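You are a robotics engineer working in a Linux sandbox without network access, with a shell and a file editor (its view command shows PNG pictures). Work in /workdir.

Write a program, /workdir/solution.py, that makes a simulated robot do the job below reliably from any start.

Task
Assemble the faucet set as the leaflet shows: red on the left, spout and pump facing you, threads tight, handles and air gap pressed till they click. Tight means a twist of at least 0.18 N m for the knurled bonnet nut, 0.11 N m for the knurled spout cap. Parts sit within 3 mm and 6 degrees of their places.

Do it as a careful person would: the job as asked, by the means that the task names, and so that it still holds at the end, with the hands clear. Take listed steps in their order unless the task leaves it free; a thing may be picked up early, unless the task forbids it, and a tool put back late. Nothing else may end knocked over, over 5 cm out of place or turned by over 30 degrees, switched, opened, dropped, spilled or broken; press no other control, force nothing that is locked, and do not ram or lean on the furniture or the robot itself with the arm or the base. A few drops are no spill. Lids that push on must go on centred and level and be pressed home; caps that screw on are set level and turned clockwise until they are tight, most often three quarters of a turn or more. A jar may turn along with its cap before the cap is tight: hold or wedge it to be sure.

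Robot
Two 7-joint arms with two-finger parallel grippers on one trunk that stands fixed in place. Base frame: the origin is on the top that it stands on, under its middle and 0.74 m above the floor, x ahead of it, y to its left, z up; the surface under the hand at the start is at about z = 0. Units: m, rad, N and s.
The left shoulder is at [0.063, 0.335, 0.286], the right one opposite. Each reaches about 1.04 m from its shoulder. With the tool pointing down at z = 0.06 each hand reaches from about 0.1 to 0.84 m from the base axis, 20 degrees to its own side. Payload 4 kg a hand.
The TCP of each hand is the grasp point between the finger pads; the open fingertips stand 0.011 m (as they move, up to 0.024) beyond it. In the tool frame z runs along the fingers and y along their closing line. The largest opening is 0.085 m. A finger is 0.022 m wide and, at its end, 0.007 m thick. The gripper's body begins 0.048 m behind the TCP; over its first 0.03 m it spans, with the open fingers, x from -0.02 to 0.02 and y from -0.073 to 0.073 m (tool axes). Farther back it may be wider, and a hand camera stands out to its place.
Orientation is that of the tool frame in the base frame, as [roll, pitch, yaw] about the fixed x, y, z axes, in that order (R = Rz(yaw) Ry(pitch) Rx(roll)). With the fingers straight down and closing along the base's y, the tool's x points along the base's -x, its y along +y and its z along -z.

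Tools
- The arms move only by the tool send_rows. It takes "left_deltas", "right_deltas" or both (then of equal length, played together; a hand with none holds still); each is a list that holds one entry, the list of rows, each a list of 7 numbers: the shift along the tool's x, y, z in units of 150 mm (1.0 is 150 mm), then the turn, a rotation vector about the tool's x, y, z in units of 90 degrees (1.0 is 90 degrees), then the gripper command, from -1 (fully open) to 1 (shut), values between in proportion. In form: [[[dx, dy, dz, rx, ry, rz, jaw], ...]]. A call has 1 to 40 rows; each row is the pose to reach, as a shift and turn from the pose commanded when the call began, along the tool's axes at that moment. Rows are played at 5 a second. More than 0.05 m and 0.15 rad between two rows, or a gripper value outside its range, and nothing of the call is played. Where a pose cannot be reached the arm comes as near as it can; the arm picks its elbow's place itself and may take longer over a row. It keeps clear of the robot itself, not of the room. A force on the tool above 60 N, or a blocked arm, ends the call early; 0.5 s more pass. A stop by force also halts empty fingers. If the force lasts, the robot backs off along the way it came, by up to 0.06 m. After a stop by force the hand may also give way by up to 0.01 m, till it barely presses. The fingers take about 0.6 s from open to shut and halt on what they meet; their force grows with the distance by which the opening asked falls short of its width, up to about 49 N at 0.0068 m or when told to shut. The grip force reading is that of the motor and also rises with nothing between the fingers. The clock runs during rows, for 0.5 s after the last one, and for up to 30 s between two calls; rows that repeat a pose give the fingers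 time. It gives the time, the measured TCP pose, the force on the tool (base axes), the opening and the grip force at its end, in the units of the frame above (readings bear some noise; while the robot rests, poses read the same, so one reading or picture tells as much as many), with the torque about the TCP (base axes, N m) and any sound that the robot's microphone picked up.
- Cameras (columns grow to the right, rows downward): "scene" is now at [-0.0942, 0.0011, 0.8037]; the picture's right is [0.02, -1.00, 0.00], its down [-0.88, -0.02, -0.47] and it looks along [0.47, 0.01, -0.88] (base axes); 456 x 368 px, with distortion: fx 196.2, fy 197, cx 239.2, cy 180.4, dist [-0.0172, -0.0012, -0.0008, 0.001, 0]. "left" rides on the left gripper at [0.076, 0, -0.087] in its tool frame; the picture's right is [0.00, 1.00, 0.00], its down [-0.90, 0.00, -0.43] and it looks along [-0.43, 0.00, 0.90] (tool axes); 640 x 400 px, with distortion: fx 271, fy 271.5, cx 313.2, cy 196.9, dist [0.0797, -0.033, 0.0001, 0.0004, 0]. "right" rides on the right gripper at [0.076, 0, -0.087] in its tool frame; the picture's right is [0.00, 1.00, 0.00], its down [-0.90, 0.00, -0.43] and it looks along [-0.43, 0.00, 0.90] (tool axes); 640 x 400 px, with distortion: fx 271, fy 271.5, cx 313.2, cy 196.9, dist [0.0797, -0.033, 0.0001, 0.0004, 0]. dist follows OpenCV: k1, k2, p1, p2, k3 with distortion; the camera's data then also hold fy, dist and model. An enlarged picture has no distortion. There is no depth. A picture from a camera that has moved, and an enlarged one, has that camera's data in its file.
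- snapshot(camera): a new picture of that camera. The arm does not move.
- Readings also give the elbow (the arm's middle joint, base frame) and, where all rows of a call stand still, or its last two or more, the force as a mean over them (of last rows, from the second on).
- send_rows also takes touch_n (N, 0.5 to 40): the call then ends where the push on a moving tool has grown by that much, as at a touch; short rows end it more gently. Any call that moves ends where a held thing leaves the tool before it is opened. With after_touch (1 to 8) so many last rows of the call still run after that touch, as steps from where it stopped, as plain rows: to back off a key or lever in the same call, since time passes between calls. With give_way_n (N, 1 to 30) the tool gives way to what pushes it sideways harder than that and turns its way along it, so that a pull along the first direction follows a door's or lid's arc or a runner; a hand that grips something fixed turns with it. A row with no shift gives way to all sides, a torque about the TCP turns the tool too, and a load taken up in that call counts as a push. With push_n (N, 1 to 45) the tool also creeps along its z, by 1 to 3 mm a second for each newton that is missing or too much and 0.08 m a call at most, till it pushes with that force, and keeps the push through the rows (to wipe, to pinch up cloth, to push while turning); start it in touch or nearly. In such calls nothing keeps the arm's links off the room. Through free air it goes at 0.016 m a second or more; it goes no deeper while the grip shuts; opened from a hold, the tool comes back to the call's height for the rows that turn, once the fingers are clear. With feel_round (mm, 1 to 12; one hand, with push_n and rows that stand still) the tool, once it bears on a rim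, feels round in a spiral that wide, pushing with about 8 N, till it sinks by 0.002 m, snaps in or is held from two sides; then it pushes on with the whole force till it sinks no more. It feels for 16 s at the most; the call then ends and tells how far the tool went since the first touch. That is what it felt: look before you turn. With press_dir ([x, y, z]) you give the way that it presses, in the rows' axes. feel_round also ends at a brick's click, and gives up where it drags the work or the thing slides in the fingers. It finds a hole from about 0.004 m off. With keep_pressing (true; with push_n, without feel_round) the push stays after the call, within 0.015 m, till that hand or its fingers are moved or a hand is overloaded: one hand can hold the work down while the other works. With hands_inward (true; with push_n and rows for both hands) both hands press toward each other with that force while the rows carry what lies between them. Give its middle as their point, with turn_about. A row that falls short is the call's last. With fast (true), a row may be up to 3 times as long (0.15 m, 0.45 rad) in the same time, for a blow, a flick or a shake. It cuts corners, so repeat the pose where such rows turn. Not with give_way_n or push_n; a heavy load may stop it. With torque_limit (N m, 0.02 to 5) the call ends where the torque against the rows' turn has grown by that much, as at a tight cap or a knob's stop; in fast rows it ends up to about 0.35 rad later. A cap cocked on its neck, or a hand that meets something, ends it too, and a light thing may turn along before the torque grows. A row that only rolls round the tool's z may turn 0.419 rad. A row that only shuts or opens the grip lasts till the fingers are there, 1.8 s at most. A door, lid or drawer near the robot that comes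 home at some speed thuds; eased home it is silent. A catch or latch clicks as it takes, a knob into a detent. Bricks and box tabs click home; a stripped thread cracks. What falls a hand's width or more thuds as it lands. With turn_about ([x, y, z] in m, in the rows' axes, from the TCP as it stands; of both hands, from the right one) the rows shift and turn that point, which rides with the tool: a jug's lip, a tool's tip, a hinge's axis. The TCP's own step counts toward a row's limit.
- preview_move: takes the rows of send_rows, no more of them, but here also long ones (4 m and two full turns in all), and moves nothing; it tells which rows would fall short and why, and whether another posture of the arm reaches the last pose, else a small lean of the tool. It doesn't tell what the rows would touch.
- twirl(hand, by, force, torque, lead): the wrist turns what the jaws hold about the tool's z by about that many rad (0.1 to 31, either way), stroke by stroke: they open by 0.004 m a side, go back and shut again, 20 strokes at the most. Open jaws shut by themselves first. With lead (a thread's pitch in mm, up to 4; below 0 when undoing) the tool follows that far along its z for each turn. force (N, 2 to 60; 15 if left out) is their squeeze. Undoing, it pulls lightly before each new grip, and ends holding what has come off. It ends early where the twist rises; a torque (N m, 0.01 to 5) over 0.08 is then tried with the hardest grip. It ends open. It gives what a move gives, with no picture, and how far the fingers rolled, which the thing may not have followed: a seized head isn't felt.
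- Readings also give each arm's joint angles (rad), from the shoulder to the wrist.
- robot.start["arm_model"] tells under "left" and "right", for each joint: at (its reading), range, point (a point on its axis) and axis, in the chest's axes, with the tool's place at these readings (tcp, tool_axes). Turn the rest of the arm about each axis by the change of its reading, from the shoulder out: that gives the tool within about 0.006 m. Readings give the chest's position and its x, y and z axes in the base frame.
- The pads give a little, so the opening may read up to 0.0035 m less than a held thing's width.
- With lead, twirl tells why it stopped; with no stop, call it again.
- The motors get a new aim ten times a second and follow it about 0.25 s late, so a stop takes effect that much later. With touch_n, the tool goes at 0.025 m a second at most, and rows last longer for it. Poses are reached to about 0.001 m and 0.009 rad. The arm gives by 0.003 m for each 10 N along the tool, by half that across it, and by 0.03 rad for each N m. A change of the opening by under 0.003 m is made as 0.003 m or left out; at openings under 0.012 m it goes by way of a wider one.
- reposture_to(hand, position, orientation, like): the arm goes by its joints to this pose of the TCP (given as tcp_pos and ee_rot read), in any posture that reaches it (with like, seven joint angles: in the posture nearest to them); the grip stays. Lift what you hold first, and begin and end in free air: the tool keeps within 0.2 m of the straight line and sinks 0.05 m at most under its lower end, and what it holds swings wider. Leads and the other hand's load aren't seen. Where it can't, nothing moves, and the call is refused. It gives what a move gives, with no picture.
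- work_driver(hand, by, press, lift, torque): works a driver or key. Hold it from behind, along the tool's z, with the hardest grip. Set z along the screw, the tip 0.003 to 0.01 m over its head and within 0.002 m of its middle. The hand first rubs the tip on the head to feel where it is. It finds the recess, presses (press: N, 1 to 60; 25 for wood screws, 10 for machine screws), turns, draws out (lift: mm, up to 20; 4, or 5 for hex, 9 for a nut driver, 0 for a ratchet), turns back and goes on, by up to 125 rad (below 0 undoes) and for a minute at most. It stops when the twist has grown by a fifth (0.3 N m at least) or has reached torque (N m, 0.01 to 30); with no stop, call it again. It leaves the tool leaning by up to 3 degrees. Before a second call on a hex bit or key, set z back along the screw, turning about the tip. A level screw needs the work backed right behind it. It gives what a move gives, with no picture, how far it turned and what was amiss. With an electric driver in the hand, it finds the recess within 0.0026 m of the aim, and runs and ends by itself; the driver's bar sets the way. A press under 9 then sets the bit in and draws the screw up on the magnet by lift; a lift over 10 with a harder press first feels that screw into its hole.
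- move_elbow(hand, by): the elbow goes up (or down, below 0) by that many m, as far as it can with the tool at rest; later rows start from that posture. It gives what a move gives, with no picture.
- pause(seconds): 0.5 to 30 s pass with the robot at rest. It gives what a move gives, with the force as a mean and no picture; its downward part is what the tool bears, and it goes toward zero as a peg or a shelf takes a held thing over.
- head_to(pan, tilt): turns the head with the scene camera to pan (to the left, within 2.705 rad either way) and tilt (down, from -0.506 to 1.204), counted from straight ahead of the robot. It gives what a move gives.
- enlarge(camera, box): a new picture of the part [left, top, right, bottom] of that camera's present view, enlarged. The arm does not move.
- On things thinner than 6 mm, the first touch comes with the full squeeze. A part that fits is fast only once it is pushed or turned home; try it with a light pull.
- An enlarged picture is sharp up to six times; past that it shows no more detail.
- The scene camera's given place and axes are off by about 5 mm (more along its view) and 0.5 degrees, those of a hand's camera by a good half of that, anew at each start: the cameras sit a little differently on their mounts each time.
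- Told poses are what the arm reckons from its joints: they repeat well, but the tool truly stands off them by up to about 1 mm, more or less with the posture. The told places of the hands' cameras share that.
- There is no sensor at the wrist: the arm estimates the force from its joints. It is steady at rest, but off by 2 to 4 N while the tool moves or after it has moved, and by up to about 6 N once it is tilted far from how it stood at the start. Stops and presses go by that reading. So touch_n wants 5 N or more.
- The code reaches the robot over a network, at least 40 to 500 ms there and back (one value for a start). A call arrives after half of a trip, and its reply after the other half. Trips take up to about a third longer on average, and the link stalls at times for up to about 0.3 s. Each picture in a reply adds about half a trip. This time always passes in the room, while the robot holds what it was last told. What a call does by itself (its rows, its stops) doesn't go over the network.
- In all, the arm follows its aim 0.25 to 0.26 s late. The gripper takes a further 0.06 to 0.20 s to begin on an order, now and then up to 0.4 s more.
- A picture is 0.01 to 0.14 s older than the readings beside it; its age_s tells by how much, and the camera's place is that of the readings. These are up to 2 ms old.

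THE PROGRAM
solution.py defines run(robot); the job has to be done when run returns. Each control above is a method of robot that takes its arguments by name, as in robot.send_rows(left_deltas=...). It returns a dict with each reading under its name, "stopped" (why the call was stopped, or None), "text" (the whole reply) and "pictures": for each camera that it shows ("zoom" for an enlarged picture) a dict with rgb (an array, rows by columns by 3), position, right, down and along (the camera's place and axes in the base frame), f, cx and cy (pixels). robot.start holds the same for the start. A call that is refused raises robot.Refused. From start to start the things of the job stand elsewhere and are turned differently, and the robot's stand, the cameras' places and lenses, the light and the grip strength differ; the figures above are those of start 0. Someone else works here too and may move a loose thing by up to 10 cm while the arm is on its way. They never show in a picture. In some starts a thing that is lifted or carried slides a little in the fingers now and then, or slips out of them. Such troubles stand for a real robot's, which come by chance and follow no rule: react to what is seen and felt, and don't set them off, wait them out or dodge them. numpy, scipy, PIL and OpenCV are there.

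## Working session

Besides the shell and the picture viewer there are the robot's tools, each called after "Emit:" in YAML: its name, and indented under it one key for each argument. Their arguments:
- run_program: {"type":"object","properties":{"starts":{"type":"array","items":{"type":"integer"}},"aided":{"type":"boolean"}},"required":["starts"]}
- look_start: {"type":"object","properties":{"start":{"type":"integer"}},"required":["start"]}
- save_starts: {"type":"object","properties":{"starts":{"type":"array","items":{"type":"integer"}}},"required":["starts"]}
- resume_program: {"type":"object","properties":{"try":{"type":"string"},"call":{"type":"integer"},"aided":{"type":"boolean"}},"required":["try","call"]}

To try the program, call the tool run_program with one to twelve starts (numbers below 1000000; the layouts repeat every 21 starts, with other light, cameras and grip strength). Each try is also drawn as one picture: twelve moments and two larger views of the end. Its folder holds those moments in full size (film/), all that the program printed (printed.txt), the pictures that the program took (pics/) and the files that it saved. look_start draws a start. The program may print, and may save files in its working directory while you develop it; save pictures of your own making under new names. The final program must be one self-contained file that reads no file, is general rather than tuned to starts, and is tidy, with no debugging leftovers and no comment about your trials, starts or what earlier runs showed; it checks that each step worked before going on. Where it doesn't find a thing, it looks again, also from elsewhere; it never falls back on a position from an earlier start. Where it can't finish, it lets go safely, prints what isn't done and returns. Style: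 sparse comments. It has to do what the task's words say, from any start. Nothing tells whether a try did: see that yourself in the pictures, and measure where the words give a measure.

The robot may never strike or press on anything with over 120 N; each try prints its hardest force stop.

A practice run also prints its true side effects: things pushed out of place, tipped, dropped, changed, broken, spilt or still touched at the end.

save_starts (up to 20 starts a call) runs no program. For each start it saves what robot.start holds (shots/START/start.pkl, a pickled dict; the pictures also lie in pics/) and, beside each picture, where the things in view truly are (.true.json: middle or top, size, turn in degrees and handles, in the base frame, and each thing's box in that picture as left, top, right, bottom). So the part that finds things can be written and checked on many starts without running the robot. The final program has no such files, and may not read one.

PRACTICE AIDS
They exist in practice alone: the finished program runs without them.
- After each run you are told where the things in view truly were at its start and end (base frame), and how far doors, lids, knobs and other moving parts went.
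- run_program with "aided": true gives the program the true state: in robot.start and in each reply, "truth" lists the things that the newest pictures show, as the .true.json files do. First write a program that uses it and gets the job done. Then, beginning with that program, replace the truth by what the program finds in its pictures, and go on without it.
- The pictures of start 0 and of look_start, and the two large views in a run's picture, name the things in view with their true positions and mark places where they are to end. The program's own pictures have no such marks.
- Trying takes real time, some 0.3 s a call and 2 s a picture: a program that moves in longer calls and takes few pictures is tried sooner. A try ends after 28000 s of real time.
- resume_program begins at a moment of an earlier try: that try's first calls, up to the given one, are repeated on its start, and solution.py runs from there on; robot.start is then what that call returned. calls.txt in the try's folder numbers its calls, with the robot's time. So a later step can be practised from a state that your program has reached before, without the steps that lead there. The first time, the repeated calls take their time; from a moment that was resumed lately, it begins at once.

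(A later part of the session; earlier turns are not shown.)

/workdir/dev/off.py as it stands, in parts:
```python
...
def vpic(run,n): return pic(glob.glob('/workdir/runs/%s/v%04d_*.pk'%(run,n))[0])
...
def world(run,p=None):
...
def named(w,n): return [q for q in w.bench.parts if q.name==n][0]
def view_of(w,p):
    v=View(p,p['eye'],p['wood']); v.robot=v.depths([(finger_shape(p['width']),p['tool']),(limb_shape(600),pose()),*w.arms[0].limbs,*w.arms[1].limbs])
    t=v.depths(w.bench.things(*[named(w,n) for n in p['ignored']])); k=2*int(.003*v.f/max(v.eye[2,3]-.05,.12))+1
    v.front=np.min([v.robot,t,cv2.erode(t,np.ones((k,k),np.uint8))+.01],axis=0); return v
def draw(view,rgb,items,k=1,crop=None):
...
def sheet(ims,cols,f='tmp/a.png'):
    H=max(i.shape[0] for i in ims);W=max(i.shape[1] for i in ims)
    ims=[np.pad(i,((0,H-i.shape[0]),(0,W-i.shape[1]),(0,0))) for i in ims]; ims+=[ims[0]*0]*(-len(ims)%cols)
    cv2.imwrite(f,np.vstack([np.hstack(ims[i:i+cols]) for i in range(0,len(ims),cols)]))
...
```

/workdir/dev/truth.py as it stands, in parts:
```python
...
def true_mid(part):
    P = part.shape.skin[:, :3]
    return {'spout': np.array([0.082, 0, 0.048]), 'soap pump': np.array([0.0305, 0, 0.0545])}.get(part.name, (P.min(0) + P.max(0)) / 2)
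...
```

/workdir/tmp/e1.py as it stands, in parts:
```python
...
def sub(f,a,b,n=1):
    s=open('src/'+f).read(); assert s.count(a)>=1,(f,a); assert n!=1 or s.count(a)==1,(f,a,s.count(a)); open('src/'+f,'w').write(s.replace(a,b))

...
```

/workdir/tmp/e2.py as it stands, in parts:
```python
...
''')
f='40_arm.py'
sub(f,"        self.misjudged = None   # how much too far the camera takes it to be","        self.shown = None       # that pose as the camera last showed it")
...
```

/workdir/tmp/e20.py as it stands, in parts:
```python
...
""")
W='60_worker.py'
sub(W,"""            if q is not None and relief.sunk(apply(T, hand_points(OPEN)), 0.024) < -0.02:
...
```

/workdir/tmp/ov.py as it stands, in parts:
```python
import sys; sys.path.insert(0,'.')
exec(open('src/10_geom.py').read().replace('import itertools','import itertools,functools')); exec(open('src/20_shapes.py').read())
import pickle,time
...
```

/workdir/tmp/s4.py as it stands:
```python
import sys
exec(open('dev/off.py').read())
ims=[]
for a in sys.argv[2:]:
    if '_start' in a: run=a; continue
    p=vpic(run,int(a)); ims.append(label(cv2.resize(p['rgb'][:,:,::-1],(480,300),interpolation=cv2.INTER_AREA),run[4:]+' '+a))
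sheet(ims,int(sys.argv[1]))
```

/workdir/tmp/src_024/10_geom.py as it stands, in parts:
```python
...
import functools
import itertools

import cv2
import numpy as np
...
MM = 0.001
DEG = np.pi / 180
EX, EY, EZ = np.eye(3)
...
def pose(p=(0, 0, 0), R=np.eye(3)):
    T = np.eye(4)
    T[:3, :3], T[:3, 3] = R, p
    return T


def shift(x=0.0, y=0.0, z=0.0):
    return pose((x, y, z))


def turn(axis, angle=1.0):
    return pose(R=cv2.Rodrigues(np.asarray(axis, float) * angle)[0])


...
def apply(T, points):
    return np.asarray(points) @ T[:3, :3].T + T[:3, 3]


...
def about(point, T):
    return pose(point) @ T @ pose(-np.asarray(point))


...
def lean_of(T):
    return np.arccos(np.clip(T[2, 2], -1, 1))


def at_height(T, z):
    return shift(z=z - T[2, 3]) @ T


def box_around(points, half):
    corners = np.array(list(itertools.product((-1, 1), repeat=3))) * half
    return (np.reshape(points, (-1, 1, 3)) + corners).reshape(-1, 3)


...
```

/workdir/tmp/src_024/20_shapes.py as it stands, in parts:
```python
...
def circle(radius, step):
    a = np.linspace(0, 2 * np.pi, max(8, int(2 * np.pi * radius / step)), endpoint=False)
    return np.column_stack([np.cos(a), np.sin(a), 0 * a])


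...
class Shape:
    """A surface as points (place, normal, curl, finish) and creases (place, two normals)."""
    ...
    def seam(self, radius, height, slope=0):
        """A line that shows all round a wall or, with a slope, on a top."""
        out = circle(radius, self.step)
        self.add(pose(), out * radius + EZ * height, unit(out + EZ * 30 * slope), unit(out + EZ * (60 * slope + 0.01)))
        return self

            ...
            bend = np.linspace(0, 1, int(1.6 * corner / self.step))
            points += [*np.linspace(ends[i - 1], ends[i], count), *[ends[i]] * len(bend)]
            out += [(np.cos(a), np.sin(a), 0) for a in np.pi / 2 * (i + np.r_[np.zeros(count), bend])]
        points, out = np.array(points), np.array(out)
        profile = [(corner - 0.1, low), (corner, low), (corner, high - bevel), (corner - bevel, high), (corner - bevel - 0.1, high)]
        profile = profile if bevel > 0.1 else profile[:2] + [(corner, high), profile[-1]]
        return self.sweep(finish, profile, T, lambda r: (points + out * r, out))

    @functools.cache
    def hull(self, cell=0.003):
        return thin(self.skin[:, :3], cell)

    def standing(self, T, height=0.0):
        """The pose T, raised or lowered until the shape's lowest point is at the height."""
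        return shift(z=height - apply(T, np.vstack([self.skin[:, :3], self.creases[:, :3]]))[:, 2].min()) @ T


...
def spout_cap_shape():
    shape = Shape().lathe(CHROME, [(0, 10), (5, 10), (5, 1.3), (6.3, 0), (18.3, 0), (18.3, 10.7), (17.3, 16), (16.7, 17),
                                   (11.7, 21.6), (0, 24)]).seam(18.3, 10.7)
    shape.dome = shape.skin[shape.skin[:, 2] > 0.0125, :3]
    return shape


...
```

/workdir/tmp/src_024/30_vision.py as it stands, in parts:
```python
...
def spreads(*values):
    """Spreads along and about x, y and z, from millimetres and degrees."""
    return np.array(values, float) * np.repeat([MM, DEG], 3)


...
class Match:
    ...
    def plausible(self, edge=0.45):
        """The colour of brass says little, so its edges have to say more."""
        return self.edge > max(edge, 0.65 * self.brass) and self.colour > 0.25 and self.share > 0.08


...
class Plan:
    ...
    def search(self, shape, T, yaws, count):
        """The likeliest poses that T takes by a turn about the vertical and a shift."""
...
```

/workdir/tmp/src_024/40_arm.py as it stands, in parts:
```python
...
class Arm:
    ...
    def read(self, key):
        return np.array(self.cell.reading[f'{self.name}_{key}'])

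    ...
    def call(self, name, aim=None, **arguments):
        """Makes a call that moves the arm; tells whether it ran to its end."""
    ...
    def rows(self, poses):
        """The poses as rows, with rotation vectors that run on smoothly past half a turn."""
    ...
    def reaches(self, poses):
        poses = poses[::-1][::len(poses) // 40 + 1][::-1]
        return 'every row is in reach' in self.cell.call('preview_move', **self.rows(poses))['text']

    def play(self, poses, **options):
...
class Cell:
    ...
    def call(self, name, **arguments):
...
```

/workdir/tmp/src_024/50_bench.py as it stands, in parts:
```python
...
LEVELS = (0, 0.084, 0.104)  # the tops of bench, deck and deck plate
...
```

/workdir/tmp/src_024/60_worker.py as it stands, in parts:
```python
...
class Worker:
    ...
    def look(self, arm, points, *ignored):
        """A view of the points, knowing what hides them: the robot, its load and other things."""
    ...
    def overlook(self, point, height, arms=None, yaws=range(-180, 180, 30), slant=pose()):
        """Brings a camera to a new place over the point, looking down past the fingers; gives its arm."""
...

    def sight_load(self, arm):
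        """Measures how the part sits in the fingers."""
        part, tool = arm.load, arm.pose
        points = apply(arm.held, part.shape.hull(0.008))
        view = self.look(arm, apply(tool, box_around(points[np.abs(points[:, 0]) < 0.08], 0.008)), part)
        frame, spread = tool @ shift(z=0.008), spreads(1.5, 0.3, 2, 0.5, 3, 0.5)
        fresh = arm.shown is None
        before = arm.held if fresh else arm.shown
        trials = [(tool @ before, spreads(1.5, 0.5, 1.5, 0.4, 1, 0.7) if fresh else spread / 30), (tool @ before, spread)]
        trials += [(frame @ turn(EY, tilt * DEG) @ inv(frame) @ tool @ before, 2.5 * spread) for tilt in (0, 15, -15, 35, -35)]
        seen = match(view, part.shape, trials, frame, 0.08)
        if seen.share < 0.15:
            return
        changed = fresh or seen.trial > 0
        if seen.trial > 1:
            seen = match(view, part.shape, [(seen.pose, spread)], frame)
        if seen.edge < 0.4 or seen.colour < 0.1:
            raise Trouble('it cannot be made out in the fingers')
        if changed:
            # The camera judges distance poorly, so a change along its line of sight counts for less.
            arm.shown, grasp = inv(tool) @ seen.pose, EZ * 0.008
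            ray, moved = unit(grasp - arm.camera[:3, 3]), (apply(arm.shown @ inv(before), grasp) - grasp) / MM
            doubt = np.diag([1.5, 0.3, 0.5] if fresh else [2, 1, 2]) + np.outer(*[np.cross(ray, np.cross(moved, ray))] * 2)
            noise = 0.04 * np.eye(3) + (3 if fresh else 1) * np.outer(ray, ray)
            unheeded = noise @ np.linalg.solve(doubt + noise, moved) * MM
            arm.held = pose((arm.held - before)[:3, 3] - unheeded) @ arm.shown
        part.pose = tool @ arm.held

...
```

```bash
cd /workdir && cat src/30_vision.py
```

```text
# ---------------------------------------------------------------- vision

def ramp(x, zero, one):
    return np.clip((x - zero) / (one - zero), 0, 1)


def tones(rgb):
    """Lightness, warmth and greenness, on a log scale."""
    r, g, b = cv2.split(np.log(cv2.GaussianBlur(rgb.astype(np.float32), (0, 0), 0.9) + 6))
    return np.dstack([(r + g + b) / 3, r - b, g - (r + b) / 2])


def eye_of(picture):
    return pose(picture['position'], np.column_stack([picture[k] for k in ('right', 'down', 'along')]))


def bench_tone(picture):
    """The warmth and greenness of the bench: the commonest among the warmer pixels."""
    tone = tones(picture['rgb'])[::3, ::3, 1:].reshape(-1, 2)
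    tone = tone[tone[:, 0] > np.percentile(tone[:, 0], 90) - 0.2]
    return np.median(tone, axis=0)


def sample(image, uv):
    return cv2.remap(image, uv.astype(np.float32), None, cv2.INTER_LINEAR, borderMode=cv2.BORDER_REPLICATE)


class View:
    """An undistorted picture with its camera's pose."""

    def __init__(self, picture, eye, wood):
        self.eye, self.f, self.centre = eye, picture['f'], np.array([picture['cx'], picture['cy']])
        self.tones = tones(picture['rgb'])
        self.size = np.array(self.tones.shape[1::-1])
        tone = self.tones[..., 1:] - wood
        bench = (np.abs(tone) < (0.15, 0.035)).all(2)
        if bench.mean() > 0.15:
            tone -= np.median(tone[bench], axis=0)
        warm, green = tone[..., 0], tone[..., 1]
        self.colours = {GREEN: ramp(green, 0.1, 0.25) * ramp(warm, 0.0, -0.2), BLUE: ramp(warm, -0.46, -0.68),
                        RED: ramp(green, -0.12, -0.25) * ramp(warm, -0.1, 0.1),
                        BRASS: ramp(warm + 3 * green, 0.28, 0.5) * ramp(warm, 0.0, 0.15)}
        vivid = np.max(list(self.colours.values()), axis=0)
        self.colours[GREY] = ramp(warm + 1.5 * green, -0.12, -0.26) * (1 - vivid)
        self.colours[WOOD] = 1 - np.maximum(vivid, self.colours[GREY])
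        # Glare washes brass out to the hue of the bench, but leaves it lighter.
        around = ndimage.median_filter(self.tones[::16, ::16, 0], 13, mode='reflect')
        glare = ramp(self.tones[..., 0] - cv2.resize(around, tuple(self.size)), 0.14, 0.26)
        self.colours[BRASS] = np.maximum(self.colours[BRASS], glare * ramp(warm + 3 * green, -0.05, 0.1))
        self.front = self.robot = self.depths([])

    def project(self, points):
        p = apply(inv(self.eye), points)
        z = np.maximum(p[..., 2], 0.01)
        return self.centre + self.f * p[..., :2] / z[..., None], z

    def keep_new(self, earlier):
        """Takes all that an earlier view from the same place shows alike for bare bench."""
        uv = np.stack(np.meshgrid(*map(np.arange, self.size)), -1)
        rays = np.dstack([(uv - self.centre) / self.f, np.ones(uv.shape[:2])]) @ self.eye[:3, :3].T
        uv = earlier.project(self.eye[:3, 3] + rays * self.eye[2, 3] / np.maximum(-rays[..., 2:], 0.1))[0]
        now, then = (tone - cv2.GaussianBlur(tone, (0, 0), 5) * np.float32([1, 0, 0])
                     for tone in (self.tones, sample(earlier.tones, uv)))
        now, around = now - np.median(now - then, axis=(0, 1)), np.ones((5, 5), np.uint8)
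        excess = (np.maximum(now - cv2.dilate(then, around), cv2.erode(then, around) - now) * [1, 1, 2]).max(2)
        new = cv2.morphologyEx(ramp(excess, 0.04, 0.09), cv2.MORPH_CLOSE, np.ones((15, 15), np.uint8))
        self.colours = {k: (colour * new + (k == WOOD) * (1 - new)).astype(np.float32) for k, colour in self.colours.items()}

    def footprint(self):
        """The middle and half size of a box round what it shows of the bench."""
        corners = (np.array([(0, 0), (1, 0), (0, 1), (1, 1)]) * self.size - self.centre) / self.f
        rays = unit(np.column_stack([corners, np.ones(4)])) @ self.eye[:3, :3].T
        ends = rays[:, :2] * self.eye[2, 3] / np.maximum(-rays[:, 2:], 0.6)
        ends = np.vstack([ends, 0.7 * ends]) + self.eye[:2, 3]
        return (ends.min(0) + ends.max(0)) / 2, np.ptp(ends, axis=0) / 2

    def pixels(self, points):
        """Rows and columns of the points, their depths, and which are in the picture."""
        uv, z = self.project(points)
        at = np.clip(np.round(uv), 0, self.size - 1).astype(int)
        return (at[..., 1], at[..., 0]), z, ((uv > 1) & (uv < self.size - 2)).all(-1) & (z > 0.02)

    def depths(self, things):
        """The depth picture of some shapes at their poses."""
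        front = np.full(self.size[::-1], 9, np.float32)
        for shape, T in things:
            if not self.pixels(apply(T, shape.hull(0.01)))[2].any():
                continue
            (v, u), z, inside = self.pixels(apply(T, shape.skin[:, :3]))
            if inside.any():
                layer = np.full_like(front, 9)
                np.minimum.at(layer, (v[inside], u[inside]), z[inside].astype(np.float32))
                k = 2 * int(0.6 * shape.step * MM * self.f / np.percentile(z[inside], 10) + 0.7) + 1
                front = np.minimum(front, cv2.erode(layer, np.ones((k, k), np.uint8)))
        return front

    def sees(self, points, front, slack=0.002):
        at, z, inside = self.pixels(points)
        return inside & (z < front[at] + slack)

    def edges(self, shape, T, front):
        """The shape's visible edge points, with their normals in the picture."""
        eye = apply(inv(T), self.eye[:3, 3])
        skin, fold = shape.skin, shape.creases
        ray = skin[:, :3] - eye
        rim = np.abs((skin[:, 3:6] * ray).sum(1)) < np.abs((skin[:, 6:9] * ray).sum(1))
        fold = fold[np.minimum(*[(fold[:, i:i + 3] * (fold[:, :3] - eye)).sum(1) for i in (3, 6)]) < 0]
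        points = apply(T, np.vstack([skin[rim, :3], fold[:, :3]]))
        out = unit(np.vstack([skin[rim, 3:6], fold[:, 3:6] + fold[:, 6:9]])) @ T[:3, :3].T
        along = unit(np.vstack([np.cross(skin[rim, 3:6], skin[rim, 6:9]), np.cross(fold[:, 3:6], fold[:, 6:9])]))
        lift = shape.step * MM + 1.5 * np.linalg.norm(eye) / self.f
        seen = self.sees(points + out * lift, front) & self.sees(points, self.front)
        points, along = points[seen], along[seen] @ T[:3, :3].T
        uv = self.project(points)[0]
        normals = unit(self.project(points + along * 1e-4)[0] - uv)[:, ::-1] * [1, -1]
        cell = max(2.0, 1.2 * MM * self.f / np.linalg.norm(eye))
        keep = np.unique(np.round(uv / cell) @ [1, 4096], return_index=True)[1]
        keep = keep[::len(keep) // 600 + 1]
        return points[keep], normals[keep]

    def profiles(self, points, normals, half):
        """How much of an edge there is along each normal, every half pixel."""
        line = self.project(points)[0][:, None] + np.arange(-half - 2, half + 2.1, 0.5)[:, None] * normals[:, None]
        side = normals[:, None, ::-1] * [1, -1]
        tone = sum(sample(self.tones, line + k * side) for k in (-1.5, 0, 1.5)) / 3
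        slope = np.linalg.norm((tone[:, 2:] - tone[:, :-2]) * [1, 1, 2], axis=2)[:, 3:-3]
        return slope / (slope + 0.02 + np.median(slope, axis=1, keepdims=True))

    def pulls(self, points, normals):
        """How a shift of each point moves it along its normal, in pixels for a metre."""
        uv, z = self.project(points)
        local = np.column_stack([normals, -(normals * (uv - self.centre)).sum(1) / self.f])
        return (local * self.f / z[:, None]) @ self.eye[:3, :3].T


def levers(points, pulls, frame):
    return np.hstack([pulls @ frame[:3, :3], np.cross(points - frame[:3, 3], pulls) @ frame[:3, :3]])


def twist(values):
    return pose(values[:3]) @ turn(values[3:6])


def consensus(profiles, slopes, mean):
    """The step, in units of its spread, that puts the most points on edges."""
    rng, middle = np.random.default_rng(0), profiles.shape[1] // 2
    rows, step, spread = np.arange(len(profiles)), np.zeros_like(mean), np.eye(len(mean))
    for _ in range(6):
        tries = rng.multivariate_normal(step, spread, 500)
        moves = 2 * tries @ slopes.T
        soft = ndimage.maximum_filter1d(profiles ** 2, 2 * int(0.25 * np.median(moves.std(0))) + 1, axis=1)
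        at = np.clip(np.round(moves).astype(int) + middle, 0, 2 * middle)
        merit = soft[rows, at].mean(1) - 0.002 * ((tries - mean) ** 2).sum(1)
        best = tries[np.argsort(-merit)[:30]]
        step, spread = best.mean(0), np.cov(best.T) + 0.1 * spread
    return step


def nearest_edges(profiles, expected):
    """The offset and strength of the edge nearest to each expected offset, in pixels."""
    left, mid, right = profiles[:, :-2], profiles[:, 1:-1], profiles[:, 2:]
    offsets = (np.arange(mid.shape[1]) - mid.shape[1] // 2 + (right - left) / (4 * mid - 2 * left - 2 * right + 1e-6)) / 2
    peak = (mid >= left) & (mid > right) & (mid > 0.25)
    best = np.argmin(np.where(peak, np.abs(offsets - expected[:, None]) / (mid + 0.01), np.inf), axis=1)
    rows = np.arange(len(best))
    return np.where(peak, offsets, 99)[rows, best], mid[rows, best]


def polish(profiles, slopes, mean, slack):
    step = np.zeros_like(mean)
    for factor in (3, 2.5, 2, 2, 1.5, 1.5, 1, 1, 1, 1):
        expected = slopes @ step
        offsets, strength = nearest_edges(profiles, expected)
        weights = 0.3 * (strength / slack / (1 + ((offsets - expected) / (factor * slack)) ** 2)) ** 2
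        step = np.linalg.solve(slopes.T @ (slopes * weights[:, None]) + np.eye(len(step)),
                               slopes.T @ (weights * offsets) + mean)
    return step


def align(view, observe, spread, rounds=(1, 0.4, 0, 0)):
    """Finds the values for which the edges that observe(values) gives lie on the picture's edges."""
    values = np.zeros(len(spread))
    for share in rounds:
        points, normals, slopes = observe(values)
        if len(points) < 10:
            break
        slopes = slopes * spread * (share or 1)
        if share:
            half = int(np.clip(2.5 * np.median(np.linalg.norm(slopes, axis=1)), 6, 60))
            values += consensus(view.profiles(points, normals, half), slopes, -values / spread / share) * spread * share
        else:
            slack = 0.6 + 0.08 * MM * view.f / view.project(points)[1]
            values += polish(view.profiles(points, normals, 8), slopes, -values / spread, slack) * spread
        values = np.clip(values, -3 * spread, 3 * spread)
    return values


def spreads(*values):
    """Spreads along and about x, y and z, from millimetres and degrees."""
    return np.array(values, float) * np.repeat([MM, DEG], 3)


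def fit(view, things, spread, frame, **options):
    """The small motion that makes the things fit the picture; its spread is in the frame's axes."""
    def motion(values):
        return frame @ twist(values) @ inv(frame)

    def observe(values):
        moved = [(shape, motion(values) @ T) for shape, T in things]
        front = view.depths(moved)
        points, normals = map(np.vstack, zip(*[view.edges(shape, T, front) for shape, T in moved]))
        return points, normals, levers(points, view.pulls(points, normals), frame @ pose(values[:3]))

    return motion(align(view, observe, spread, **options))


def evidence(view, things, play=0.3):
    """Which of the things' edge points the picture shows, give or take so many mm, and how strongly."""
    front = view.depths(things)
    points, normals = map(np.vstack, zip(*[view.edges(shape, T, front) for shape, T in things]))
    if len(points) < 10:
        return np.zeros((2, 1))
    offsets, strength = nearest_edges(view.profiles(points, normals, 8), np.zeros(len(points)))
    slack = 0.8 + play * MM * view.f / view.project(points)[1]
    return ramp(strength, 0.2, 0.45) * ramp(np.abs(offsets), 1.6 * slack, 0.8 * slack), strength


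def agreement(view, things, play=0.3):
    return evidence(view, things, play)[0].mean()


def colouring(view, shape, T):
    """How well the colours bear the shape out at T, and how much of it is in sight."""
    skin = shape.skin[::len(shape.skin) // 2500 + 1]
    points, normals = apply(T, skin[:, :3]), skin[:, 3:6] @ T[:3, :3].T
    ray = unit(points - view.eye[:3, 3])
    facing = -(normals * ray).sum(1)
    at, z, inside = view.pixels(points)
    bare = (facing > 0.1) & (~inside | (z < view.depths([(shape, T)])[at] + 0.004))
    seen = bare & inside & (z < view.front[at] + 0.002)
    if not seen.any():
        return 0.0, 0.0
    mirrors_sky = (ray + 2 * facing[:, None] * normals)[:, 2] > 0.45
    finish = np.where((skin[:, 9] == CHROME) & mirrors_sky, GREY, skin[:, 9])
    shares = [np.average(colour[at][here], weights=facing[here]) for k, colour in view.colours.items()
              if (here := seen & (finish == k)).sum() > 6]
    return np.prod(shares) ** (1 / len(shares)) if shares else 0.7, facing[seen].sum() / facing[bare].sum()


def gloss(view, shape, T):
    """How much the shape's dome looks like a mirror ball under a light from above."""
    points = apply(T, shape.dome)
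    normals, ray = unit(points - T[:3, 3]), unit(points - view.eye[:3, 3])
    facing = -(normals * ray).sum(1)
    seen = (facing > 0.3) & view.sees(points, view.front)
    lightness = view.tones[view.pixels(points[seen])[0]][:, 0]
    if seen.sum() < 30 or lightness.std() < 0.1:
        return 0.0
    lights = unit(EZ + np.vstack([0 * EZ] + [slant * circle(1, 0.7) for slant in (0.3, 0.6, 1)]))
    mirrored = (ray + 2 * facing[:, None] * normals)[seen]
    return ramp(np.corrcoef(lightness, np.exp(3 * lights @ mirrored.T))[0, 1:].max(), 0.55, 0.8)


class Match:
    """How well the view bears out a shape at a pose; its weight also counts how much of the view that explains."""

    def __init__(self, view, shape, T, trial):
        hits, strength = evidence(view, [(shape, T)])
        self.pose, self.trial, self.edge = T, trial, hits.mean()
        self.colour, self.share = colouring(view, shape, T)
        self.merit = self.edge * ramp(self.colour, -0.5, 0.5)
        self.weight = (np.mean(hits * strength) - 0.2) * np.sqrt(len(hits)) * ramp(self.colour, -0.5, 0.5)
        self.likeness, self.brass = self.edge, BRASS in shape.skin[:, 9]
        if shape.dome is not None and T[2, 2] > 0.9:
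            shine = gloss(view, shape, T)
            self.likeness, self.weight = 0.4 * self.edge + 0.6 * shine, self.weight + 4 * shine

    def plausible(self, edge=0.45):
        """The colour of brass says little, so its edges have to say more."""
        return self.edge > max(edge, 0.65 * self.brass) and self.colour > 0.25 and self.share > 0.08


def match(view, shape, trials, frame=None, favour=0.1, **options):
    """The best fit of a shape from trials of (pose, spread); the others have to beat the first by favour."""
    found = []
    for i, (start, spread) in enumerate(trials):
        centre = pose(apply(start, shape.hull().mean(0))) if frame is None else frame
        found.append(Match(view, shape, fit(view, [(shape, start)], spread, centre, **options) @ start, i))
        if found[-1].merit > (0.88 if i else 0.97 - favour):
            break
    return max(found, key=lambda seen: seen.merit + favour * (seen.trial == 0))


PLAN_CELL = 0.002


def stencil(shape, T):
    """Groups of points, as seen from above, that should and should not show a colour."""
    points, up = apply(T, shape.skin[:, :3]), shape.skin[:, 3:6] @ T[2, :3]
    order = np.argsort(-points[:, 2])
    cells = np.round(points[order, :2] / PLAN_CELL).astype(int)
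    corner = cells.min(0) - 6
    free = np.ones(cells.max(0) - corner + 7, bool)
    free[tuple((cells - corner).T)] = False
    top = order[np.unique(cells @ [1, 4096], return_index=True)[1]]
    top = top[(up[top] > 0.8) | (shape.skin[top, 9] != CHROME)]
    points, finish = points[top], np.where(shape.skin[top, 9] == CHROME, GREY, shape.skin[top, 9]).astype(int)
    away = ndimage.distance_transform_edt(free)
    ring = (np.argwhere((away > 1.9) & (away < 4)) + corner) * PLAN_CELL
    ring = np.column_stack([ring, points[cKDTree(points[:, :2]).query(ring)[1], 2]])
    rng = np.random.default_rng(0)
    groups = [(k, True, points[finish == k]) for k in np.unique(finish) if k != ANY and (finish == k).sum() > 5]
    groups.append((np.bincount(finish)[:ANY].argmax(), False, ring))
    return [(k, wanted, rng.permutation(p)[:int(np.clip(len(p) / 6, 20, 70))]) for k, wanted, p in groups]


class Plan:
    """The colours of a view, laid out on the bench for any height."""

    def __init__(self, view, middle, half):
        self.view, self.layers, self.pad = view, {}, 120
        self.count = (2 * np.array(half) / PLAN_CELL).astype(int)
        self.corner = np.array(middle[:2]) - half
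        axes = [c + PLAN_CELL * np.arange(-self.pad, n + self.pad) for c, n in zip(self.corner, self.count)]
        self.grid = np.stack(np.meshgrid(*axes, 0, indexing='ij'), -1)[:, :, 0].astype(np.float32)

    def layer(self, finish, level):
        if level not in self.layers:
            at, z, inside = self.view.pixels(self.grid + EZ * level * 0.008)
            self.layers[level] = at, inside & (z < self.view.front[at] + 0.012)
        if (finish, level) not in self.layers:
            at, seen = self.layers[level]
            self.layers[finish, level] = np.where(seen, self.view.colours[finish][at], np.float32(0.25))
        return self.layers[finish, level]

    def search(self, shape, T, yaws, count):
        """The likeliest poses that T takes by a turn about the vertical and a shift."""
        groups, best, which = stencil(shape, T), np.zeros(self.count), np.zeros(self.count)
        for yaw in yaws:
            score = np.ones(self.count, np.float32)
            for finish, wanted, points in groups:
                total = np.zeros(self.count, np.float32)
                cells = np.round(apply(turn(EZ, yaw), points) / (PLAN_CELL, PLAN_CELL, 0.008)).astype(int)
                for i, j, level in cells + (self.pad, self.pad, 0):
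                    total += self.layer(finish, level)[i:i + self.count[0], j:j + self.count[1]]
                total /= len(points)
                score *= total ** (1 / (len(groups) - 1)) if wanted else np.maximum(1 - total, 0)
            which[score > best] = yaw
            best = np.maximum(best, score)
        peaks = np.argwhere((best == ndimage.maximum_filter(best, 11)) & (best > 0.3))
        peaks = peaks[np.argsort(-best[tuple(peaks.T)])][:count]
        return [(best[i, j], shift(*self.corner + (i * PLAN_CELL, j * PLAN_CELL)) @ turn(EZ, which[i, j]) @ T)
                for i, j in peaks]
```

```bash
cd /workdir && cat tmp/e1.py && cat dev/mkres.py && cat tmp/lg.sh && cat tmp/c7.py && tmp/lg.sh 024_start124 650 700 '' 170
```

```text
import re
def sub(f,a,b,n=1):
    s=open('src/'+f).read(); assert s.count(a)>=1,(f,a); assert n!=1 or s.count(a)==1,(f,a,s.count(a)); open('src/'+f,'w').write(s.replace(a,b))

def between(f,a,b,new):
    s=open('src/'+f).read(); i=s.index(a); j=s.index(b,i); open('src/'+f,'w').write(s[:i]+new+s[j:])
"""mkres.py RUN N 'python body using w, arm, part' : solution.py = current src resumed from the state of look N"""
import sys, base64, zlib, subprocess
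exec(open('/workdir/dev/off.py').read())
run, n, body = sys.argv[1], int(sys.argv[2]), sys.argv[3]
p = vpic(run, n); w = world(run, p); s = dict(_W['s'])
files = sorted(glob.glob('/workdir/runs/%s/v*.pk' % run)); mounts, wood, camera, clutter = {}, {}, {}, None
for f in files:
    if int(os.path.basename(f)[1:5]) > n: break
    q = pickle.load(open(f, 'rb')); c = q['cam']
    mounts[c], wood[c], camera[c] = inv(eye_of(q)) @ q['eye'], q['wood'], inv(q['tool']) @ eye_of(q)
    if q.get('clutter') is not None: clutter = q['clutter']
L = lambda x: {k: L(v) for k, v in x.items()} if isinstance(x, dict) else np.asarray(x).tolist() if isinstance(x, np.ndarray) else [L(v) for v in x] if isinstance(x, (list, tuple)) else x
pics = {k: dict({a: b for a, b in v.items() if a != 'rgb'}, shape=v['rgb'].shape) for k, v in s['pictures'].items()}
state = L(dict(model=s['arm_model'], pics=pics, mounts=mounts, wood=wood, camera=camera, deck=p['deck'], parts=p['parts'], cam=p['cam'], load=p['load'], held=p['held'], shown=p['shown'], job=p['job'], clutter=clutter))
blob = base64.b64encode(zlib.compress(json.dumps(state, default=float).encode())).decode()
open('/workdir/tmp/res.py', 'w').write('''
import json, zlib, base64
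def run(robot):
    S = json.loads(zlib.decompress(base64.b64decode(%r)))
    class R:
        Refused = robot.Refused
        start = dict(robot.start, arm_model=S['model'], pictures={k: dict(v, rgb=np.full(v['shape'], 128, np.uint8)) for k, v in S['pics'].items()})
        def __getattr__(s, k): return getattr(robot, k)
    w = Fitter(R()); w.job = S['job']; w.bench.pose = np.array(S['deck']); w.F = np.round(w.bench.pose[:3, 3] / 0.005) * 0.005
    for a in w.arms: a.camera = np.array(S['camera'][a.name]); w.cell.mounts[a.name] = np.array(S['mounts'][a.name]); w.cell.wood[a.name] = np.array(S['wood'][a.name])
    for q in w.bench.parts: T, q.fitted = S['parts'][q.name]; q.pose = None if T is None else np.array(T)
    w.bench.bare, w.bench.cluttered = np.unpackbits(np.array(S['clutter'], np.uint8)).reshape(2, *CELLS) > 0
    arm = w.active = [a for a in w.arms if a.name == S['cam']][0]; named = {q.name: q for q in w.bench.parts}; part = named[S['job']]; part.handled = True
    arm.opening = arm.width
    if S['load']: arm.load, arm.held, arm.shown, arm.opening = named[S['load']], np.array(S['held']), None if S['shown'] is None else np.array(S['shown']), 0
    def watch(*names):
        inner = Cell.call
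        def call(s, name, **kw):
            d = inner(s, name, **kw)
            if name not in ('preview_move', 'enlarge'): print(s.n, name, traceback.extract_stack()[-6:][0].name, np.round(arm.pose[:3, 3] / MM), np.round(arm.pose[:3, 2], 2).tolist(), 'w%%.0f' %% (arm.width / MM), *['| %%s %%s %%s' %% (t['yaw'], t['tilt'], t['foot_top_z']) for t in d.get('truth') or [] if t['name'] in names])
            return d
        Cell.call = call
    try:
%s
    except Trouble as e: print('TROUBLE', e)
    except Exception: print(traceback.format_exc()[-600:])
''' % (blob, '\n'.join('        ' + l for l in body.split('\n'))))
subprocess.run('./build.sh dev/truth.py dev/trace.py tmp/res.py', shell=True, cwd='/workdir')
#!/bin/bash
# lg.sh run from to : compact log lines between call numbers
awk -v a=$2 -v b=$3 '{n=($1==">"||$1=="!!!!!")?$2:$1; if(n~/^[0-9]+$/)c=n+0; if(c>=a&&c<=b)print}' runs/$1/log.txt | sed -E 's/ t[0-9]+ / /; s/send_rows play //; s/; the commanded pose.*//; s/ +/ /g; s/\[ /[/g' | grep -vE "preview_move|${4:-XXXX}" | cut -c1-${5:-150}
import sys
exec(open('dev/off.py').read())
run=sys.argv[1]
for n in sys.argv[2:]:
    p=vpic(run,int(n)); w=world(run,p); part=named(w,p['ignored'][0]); part.handled=True
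    v=view_of(w,p); w.look=lambda *a:v
    t=[t for t in p['truth'] if t['name']==TN.get(part.name,part.name)]
    e=lambda: min(((apply(part.pose,true_mid(part))-x['centre'])/MM for x in t),key=np.linalg.norm)
    b=e(); t0=time.process_time(); r=w.confirm(w.arms[0],part)
    print(n,part.name,r,b,'->',e(),'%.1fs'%(time.process_time()-t0))
650 sight_place shift [-1.4 -0. 0. ] 0.70
653 load w25.5 moved [0. -0. 0.] [0. 0. 0.] like 0.83 0.61 0.97 w8.5 #0 err[-1.4 -0.4 -0.3] lean 0/1
654 sight_place shift [0.2 0.8 -0.1] 0.56
 feel went [1.1 0.8 -67.6] tip 97.6 foot 39.6 F [-1.5 1.3 -6.6] [28. 130. 67.]
 > 656 line stopped in row 9 (left hand): touch
 feel went [0.7 0.1 -9.1] tip 88.5 foot 30.6 F [-2. 1.3 -5.9] [22. 127. 58.]
658 load w25.5 moved [-0. -0.1 -1.2] [-0.4 -0.8 -0.3] like 0.88 1.00 0.76 w8.5 #2 / 0.89 1.00 0.76 w8.5 #0 err[-0. 0.4 0.2] lean 1/1
658 sink True tilt 90 off [1.4 1.7 -8.3] F [-1.7 1.1 -6.5] TRUE [-14. 206. 86.] yaw -154.0 tilt 1 z [0.032, 0.141]
661 duck tilt 90 tcp z 113
669 inspect False like 0.37 0.61 1.00 w-0.3 #0 / 0.41 0.63 1.00 w0.1 #0 / 0.42 0.63 1.00 w0.2 #0 off [0.2 0.6 -0.1] lean 0.1 yaw -66.9 TRUE [17. 182. 114.] yaw 123.0 tilt
677 inspect False like 0.51 0.68 0.48 w1.9 #3 / 0.39 0.83 0.09 w-0.2 #0 off [0.8 0.2 0.2] lean 0.0 yaw 90.3 TRUE [-5. 172. 95.] yaw -113.0 tilt 35 z [0.067, 0.124]
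!!!!! 677 soap pump it does not sit right
===== soap pump real 1748
===== pump collar real 1748
686 confirm False like 0.49 0.78 1.00 w0.7 #0 / 0.52 0.69 1.00 w1.1 #0 / 0.58 0.55 1.00 w2.2 #0 err[5.4 6. -11. ] lean 0/35
```

```bash
cd /workdir && cat dev/off.py | head -60; ls runs/024_start124 | grep -E '^v06[5-9]' | tr '\n' ' '; ls runs/024_start133 | grep -E '^v08[0-5]' | tr '\n' ' '; python3 tmp/s4.py 3 024_start124 669 677 686 024_start133 $(ls runs/024_start133 | grep -E '^v08[1-5].*jpg' | sed -E 's/v0*([0-9]+)_.*/\1/' | sed -n '3,5p')
```

```text
"""offline helpers"""
import glob,pickle,time,sys,os,json
for _f in sorted(glob.glob('/workdir/src/*.py')): exec(compile(open(_f).read(),_f,'exec'))
exec(open('/workdir/dev/truth.py').read())
np.set_printoptions(precision=2,suppress=True,linewidth=200)
def pic(n):
    n=n[:-3] if n.endswith('.pk') else n
    p=pickle.load(open(n+'.pk','rb')); p['rgb']=cv2.imread(n+('.png' if os.path.exists(n+'.png') else '.jpg'))[:,:,::-1].copy(); return p
def vpic(run,n): return pic(glob.glob('/workdir/runs/%s/v%04d_*.pk'%(run,n))[0])
class Rb: Refused=KeyError
_W={}
def world(run,p=None):
    k=int(run.split('start')[1])%21
    if 'cat' not in _W:
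        _W['cat']=catalogue(); import copy
        globals()['catalogue']=lambda: [copy.copy(q) for q in _W['cat']]
        for n in ('valve_shape','deck_shape','jig_shape'): globals()[n]=functools.cache(globals()[n])
    if _W.get('k')!=k: _W['k']=k; _W['s']=pickle.load(open('/workdir/shots/%d/start.pkl'%k,'rb'))
    r=Rb(); r.start=_W['s']; w=Fitter(r)
    for q in w.bench.parts: q.refuted=[]
    if p is not None: restore(w,p)
    return w
def restore(w,p):
    w.bench.pose=p['deck']
    for q in w.bench.parts: q.pose,q.fitted=p['parts'][q.name]
    if p.get('clutter') is not None: w.bench.bare,w.bench.cluttered=np.unpackbits(p['clutter']).reshape(2,*CELLS)>0
    for a,j in zip(w.arms,p['joints']): w.cell.reading[a.name+'_joint angles']=j
def named(w,n): return [q for q in w.bench.parts if q.name==n][0]
def view_of(w,p):
    v=View(p,p['eye'],p['wood']); v.robot=v.depths([(finger_shape(p['width']),p['tool']),(limb_shape(600),pose()),*w.arms[0].limbs,*w.arms[1].limbs])
    t=v.depths(w.bench.things(*[named(w,n) for n in p['ignored']])); k=2*int(.003*v.f/max(v.eye[2,3]-.05,.12))+1
    v.front=np.min([v.robot,t,cv2.erode(t,np.ones((k,k),np.uint8))+.01],axis=0); return v
def draw(view,rgb,items,k=1,crop=None):
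    im=cv2.resize(rgb[:,:,::-1],None,fx=k,fy=k,interpolation=cv2.INTER_CUBIC) if k!=1 else rgb[:,:,::-1].copy()
    allp=[]
    for it in items:
        sh,T=it[:2]; col=it[2] if len(it)>2 else (255,0,255)
        P,N=view.edges(sh,T,view.depths([(sh,T)]))
        uv=(view.project(P)[0]+.5)*k; allp.append(uv)
        for u,v in uv.astype(int): cv2.circle(im,(u,v),0 if k<2 else 1,col,-1)
    if crop and len(np.vstack(allp)):
        uv=np.vstack(allp); c=(uv.min(0)+uv.max(0))/2; h=max(uv.max(0)-uv.min(0))*.6+4
        im=cv2.resize(cv2.getRectSubPix(im,(int(2*h),int(2*h)),tuple(map(float,c))),(crop,crop),interpolation=cv2.INTER_AREA)
    return im
def sheet(ims,cols,f='tmp/a.png'):
    H=max(i.shape[0] for i in ims);W=max(i.shape[1] for i in ims)
    ims=[np.pad(i,((0,H-i.shape[0]),(0,W-i.shape[1]),(0,0))) for i in ims]; ims+=[ims[0]*0]*(-len(ims)%cols)
    cv2.imwrite(f,np.vstack([np.hstack(ims[i:i+cols]) for i in range(0,len(ims),cols)]))
def label(im,t): 
    im=np.ascontiguousarray(im); cv2.putText(im,t,(2,12),0,.42,(0,0,0),3); cv2.putText(im,t,(2,12),0,.42,(0,255,255),1); return im
v0650_sight_place.jpg v0650_sight_place.pk v0653_sight_load.jpg v0653_sight_load.pk v0654_sight_place.jpg v0654_sight_place.pk v0658_sight_load.jpg v0658_sight_load.pk v0665_inspect.jpg v0665_inspect.pk v0669_inspect.jpg v0669_inspect.pk v0673_inspect.jpg v0673_inspect.pk v0677_inspect.jpg v0677_inspect.pk v0686_confirm.jpg v0686_confirm.pk v0693_revisits.jpg v0693_revisits.pk v0694_revisits.jpg v0694_revisits.pk v0698_revisits.jpg v0698_revisits.pk v0699_revisits.jpg v0699_revisits.pk v0801_sight_load.jpg v0801_sight_load.pk v0805_sight_load.jpg v0805_sight_load.pk v0806_sight_place.jpg v0806_sight_place.pk v0809_sight_load.jpg v0809_sight_load.pk v0810_sight_place.jpg v0810_sight_place.pk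 v0814_sight_load.jpg v0814_sight_load.pk v0821_inspect.jpg v0821_inspect.pk v0825_inspect.jpg v0825_inspect.pk v0830_inspect.jpg v0830_inspect.pk v0834_inspect.jpg v0834_inspect.pk v0843_confirm.jpg v0843_confirm.pk v0850_revisits.jpg v0850_revisits.pk v0851_revisits.jpg v0851_revisits.pk v0855_revisits.jpg v0855_revisits.pk v0856_revisits.jpg v0856_revisits.pk 
```

View /workdir/tmp/a.png

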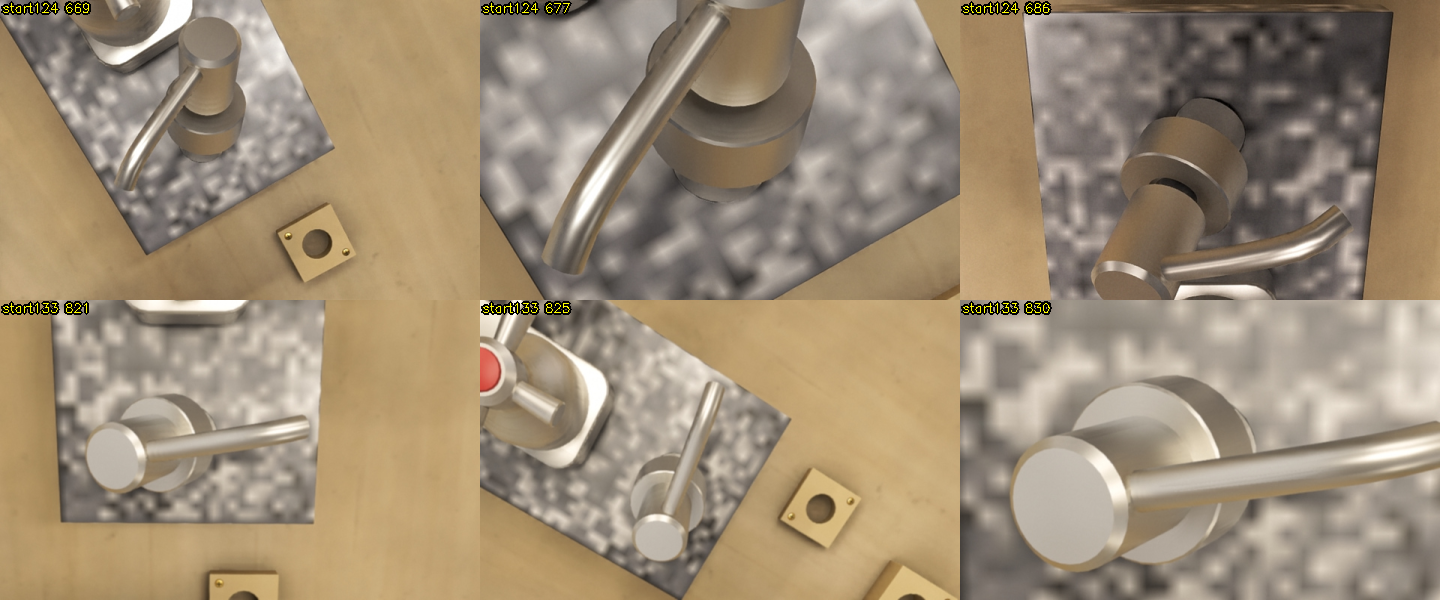

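```bash
cd /workdir && cat > tmp/ed.py <<'EOF'
exec(open('tmp/e1.py').read())
# 6
sub('10_geom.py','import itertools\n','import itertools\nimport re\n')
sub('40_arm.py',"""        poses = poses[::-1][::len(poses) // 40 + 1][::-1]
        return 'every row is in reach' in self.cell.call('preview_move', **self.rows(poses))['text']
""","""        \"\"\"Whether the way is in reach, but for a joint that begins at its end.\"\"\"
        text = self.cell.call('preview_move', **self.rows(poses[::-1][::len(poses) // 40 + 1][::-1]))['text']
        return bool(re.search(r'every row is in reach|short: row 1(, 2)? \\(row 1: joint', text))
""")
# 5
sub('20_shapes.py',"(11.7, 21.6), (0, 24)]).seam(18.3, 10.7)","(11.7, 21.6), (0, 24)]).seam(18.3, 10.7, 0.003)")
sub('20_shapes.py',"""    @functools.cache
    def hull(""","""    def joined(self, other, rise):
        \"\"\"One shape of this and the other, raised by so much.\"\"\"
        both = Shape(self.step)
        both.skin = np.vstack([self.skin, other.skin + np.eye(10)[2] * rise])
        both.creases = np.vstack([self.creases, other.creases + np.eye(9)[2] * rise])
        return both

    @functools.cache
    def hull(""")
sub('60_worker.py',"""    def sight_load(self, arm):""","""    def sight_leaning(self, part):
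        \"\"\"The part's pose if it stands in its socket and the two lean in their hole, else None.\"\"\"
        place, socket = self.bench.place(part), part.socket
        mouth, both = at_height(place, LEVELS[1])[:3, 3], part.shape.joined(socket.shape, (socket.place[1] - part.place[1]) * MM)
        view = self.look(self.overlook(mouth, 0.27), box_around(mouth + EZ * 0.035, (0.07, 0.07, 0.035)), part, socket)
        leans = [pose()] + [about(mouth, turn(axis, 28 * DEG)) @ shift(z=0.015) for axis in circle(1, 0.7)]
        starts = [lean @ place @ turn(EZ, yaw * DEG) for lean in leans for yaw in range(0, 360, 30)]
        seen = max((match(view, both, [(T, spreads(5, 5, 5, 8, 8, 10))]) for T in starts), key=lambda seen: seen.weight)
        seen = match(view, part.shape, [(seen.pose, spreads(2, 2, 2, 3, 3, 3))]) if seen.weight > 4 else seen
        return seen.pose if seen.plausible(0.55) and seen.weight > 4 else None

    def sight_load(self, arm):""")
EOF
python3 tmp/ed.py && cat > tmp/w1.py <<'EOF'
import sys
exec(open('dev/off.py').read())
a=sys.argv[1:]; ims=[]
for x in a:
    if '_' in x: run=x; continue
    p=vpic(run,int(x)); w=world(run,p); part=named(w,'soap pump'); p['ignored']=['soap pump','pump collar']
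    v=view_of(w,p); w.look=lambda *a:v; w.overlook=lambda *a:None
    log=[]; m0=match
    def match(*a,**k):
        r=m0(*a,**k); log.append(r); return r
    t0=time.process_time(); T=w.sight_leaning(part); match=m0
    ws=sorted(log[:108],key=lambda s:-s.weight)
    t=[t for t in p['truth'] if t['name']=='soap pump']
    print(run,x,'%.0fs'%(time.process_time()-t0),[round(s.weight,1) for s in ws[:8]],'edge %.2f'%ws[0].edge,'last w%.1f e%.2f'%(log[-1].weight,log[-1].edge), None if T is None else (((apply(T,true_mid(part))-t[0]['centre'])/MM).round(1),round(lean_of(T)/DEG),t[0]['tilt']))
    ims.append(cv2.resize(draw(v,p['rgb'],[(part.shape,ws[0].pose if T is None else T)]),(480,300)))
sheet(ims,3)
EOF
OMP_NUM_THREADS=1 python3 tmp/w1.py 024_start124 665 669 686 024_start133 821 825 843
```

```text
024_start124 665 11s [np.float64(6.7), np.float64(5.8), np.float64(5.6), np.float64(5.6), np.float64(5.6), np.float64(5.2), np.float64(5.0), np.float64(4.9)] edge 0.74 last w7.3 e0.86 (array([ 1.3,  0.2, -2.3]), 32, 31)
024_start124 669 10s [np.float64(6.7), np.float64(6.4), np.float64(6.2), np.float64(6.1), np.float64(6.1), np.float64(5.4), np.float64(5.3), np.float64(5.0)] edge 0.76 last w6.9 e0.81 (array([ 1.1, -0.3, -1.8]), 32, 31)
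024_start124 686 11s [np.float64(6.4), np.float64(6.1), np.float64(6.1), np.float64(6.0), np.float64(5.9), np.float64(5.9), np.float64(5.8), np.float64(5.6)] edge 0.75 last w6.8 e0.84 (array([ 1.1,  1. , -1.6]), 32, 31)
024_start133 821 11s [np.float64(9.8), np.float64(9.8), np.float64(7.8), np.float64(7.6), np.float64(7.5), np.float64(7.5), np.float64(7.4), np.float64(7.4)] edge 0.92 last w7.4 e0.89 (array([-0.2,  1.1, -2.1]), 25, 25)
024_start133 825 11s [np.float64(10.3), np.float64(10.2), np.float64(8.2), np.float64(8.1), np.float64(8.1), np.float64(8.1), np.float64(8.0), np.float64(7.9)] edge 0.94 last w7.7 e0.91 (array([ 0.2,  0.3, -2.1]), 25, 25)
024_start133 843 12s [np.float64(11.3), np.float64(11.3), np.float64(9.3), np.float64(9.3), np.float64(9.1), np.float64(9.1), np.float64(9.1), np.float64(9.1)] edge 0.92 last w8.8 e0.89 (array([ 0.7, -1.4, -0.4]), 25, 25)
```

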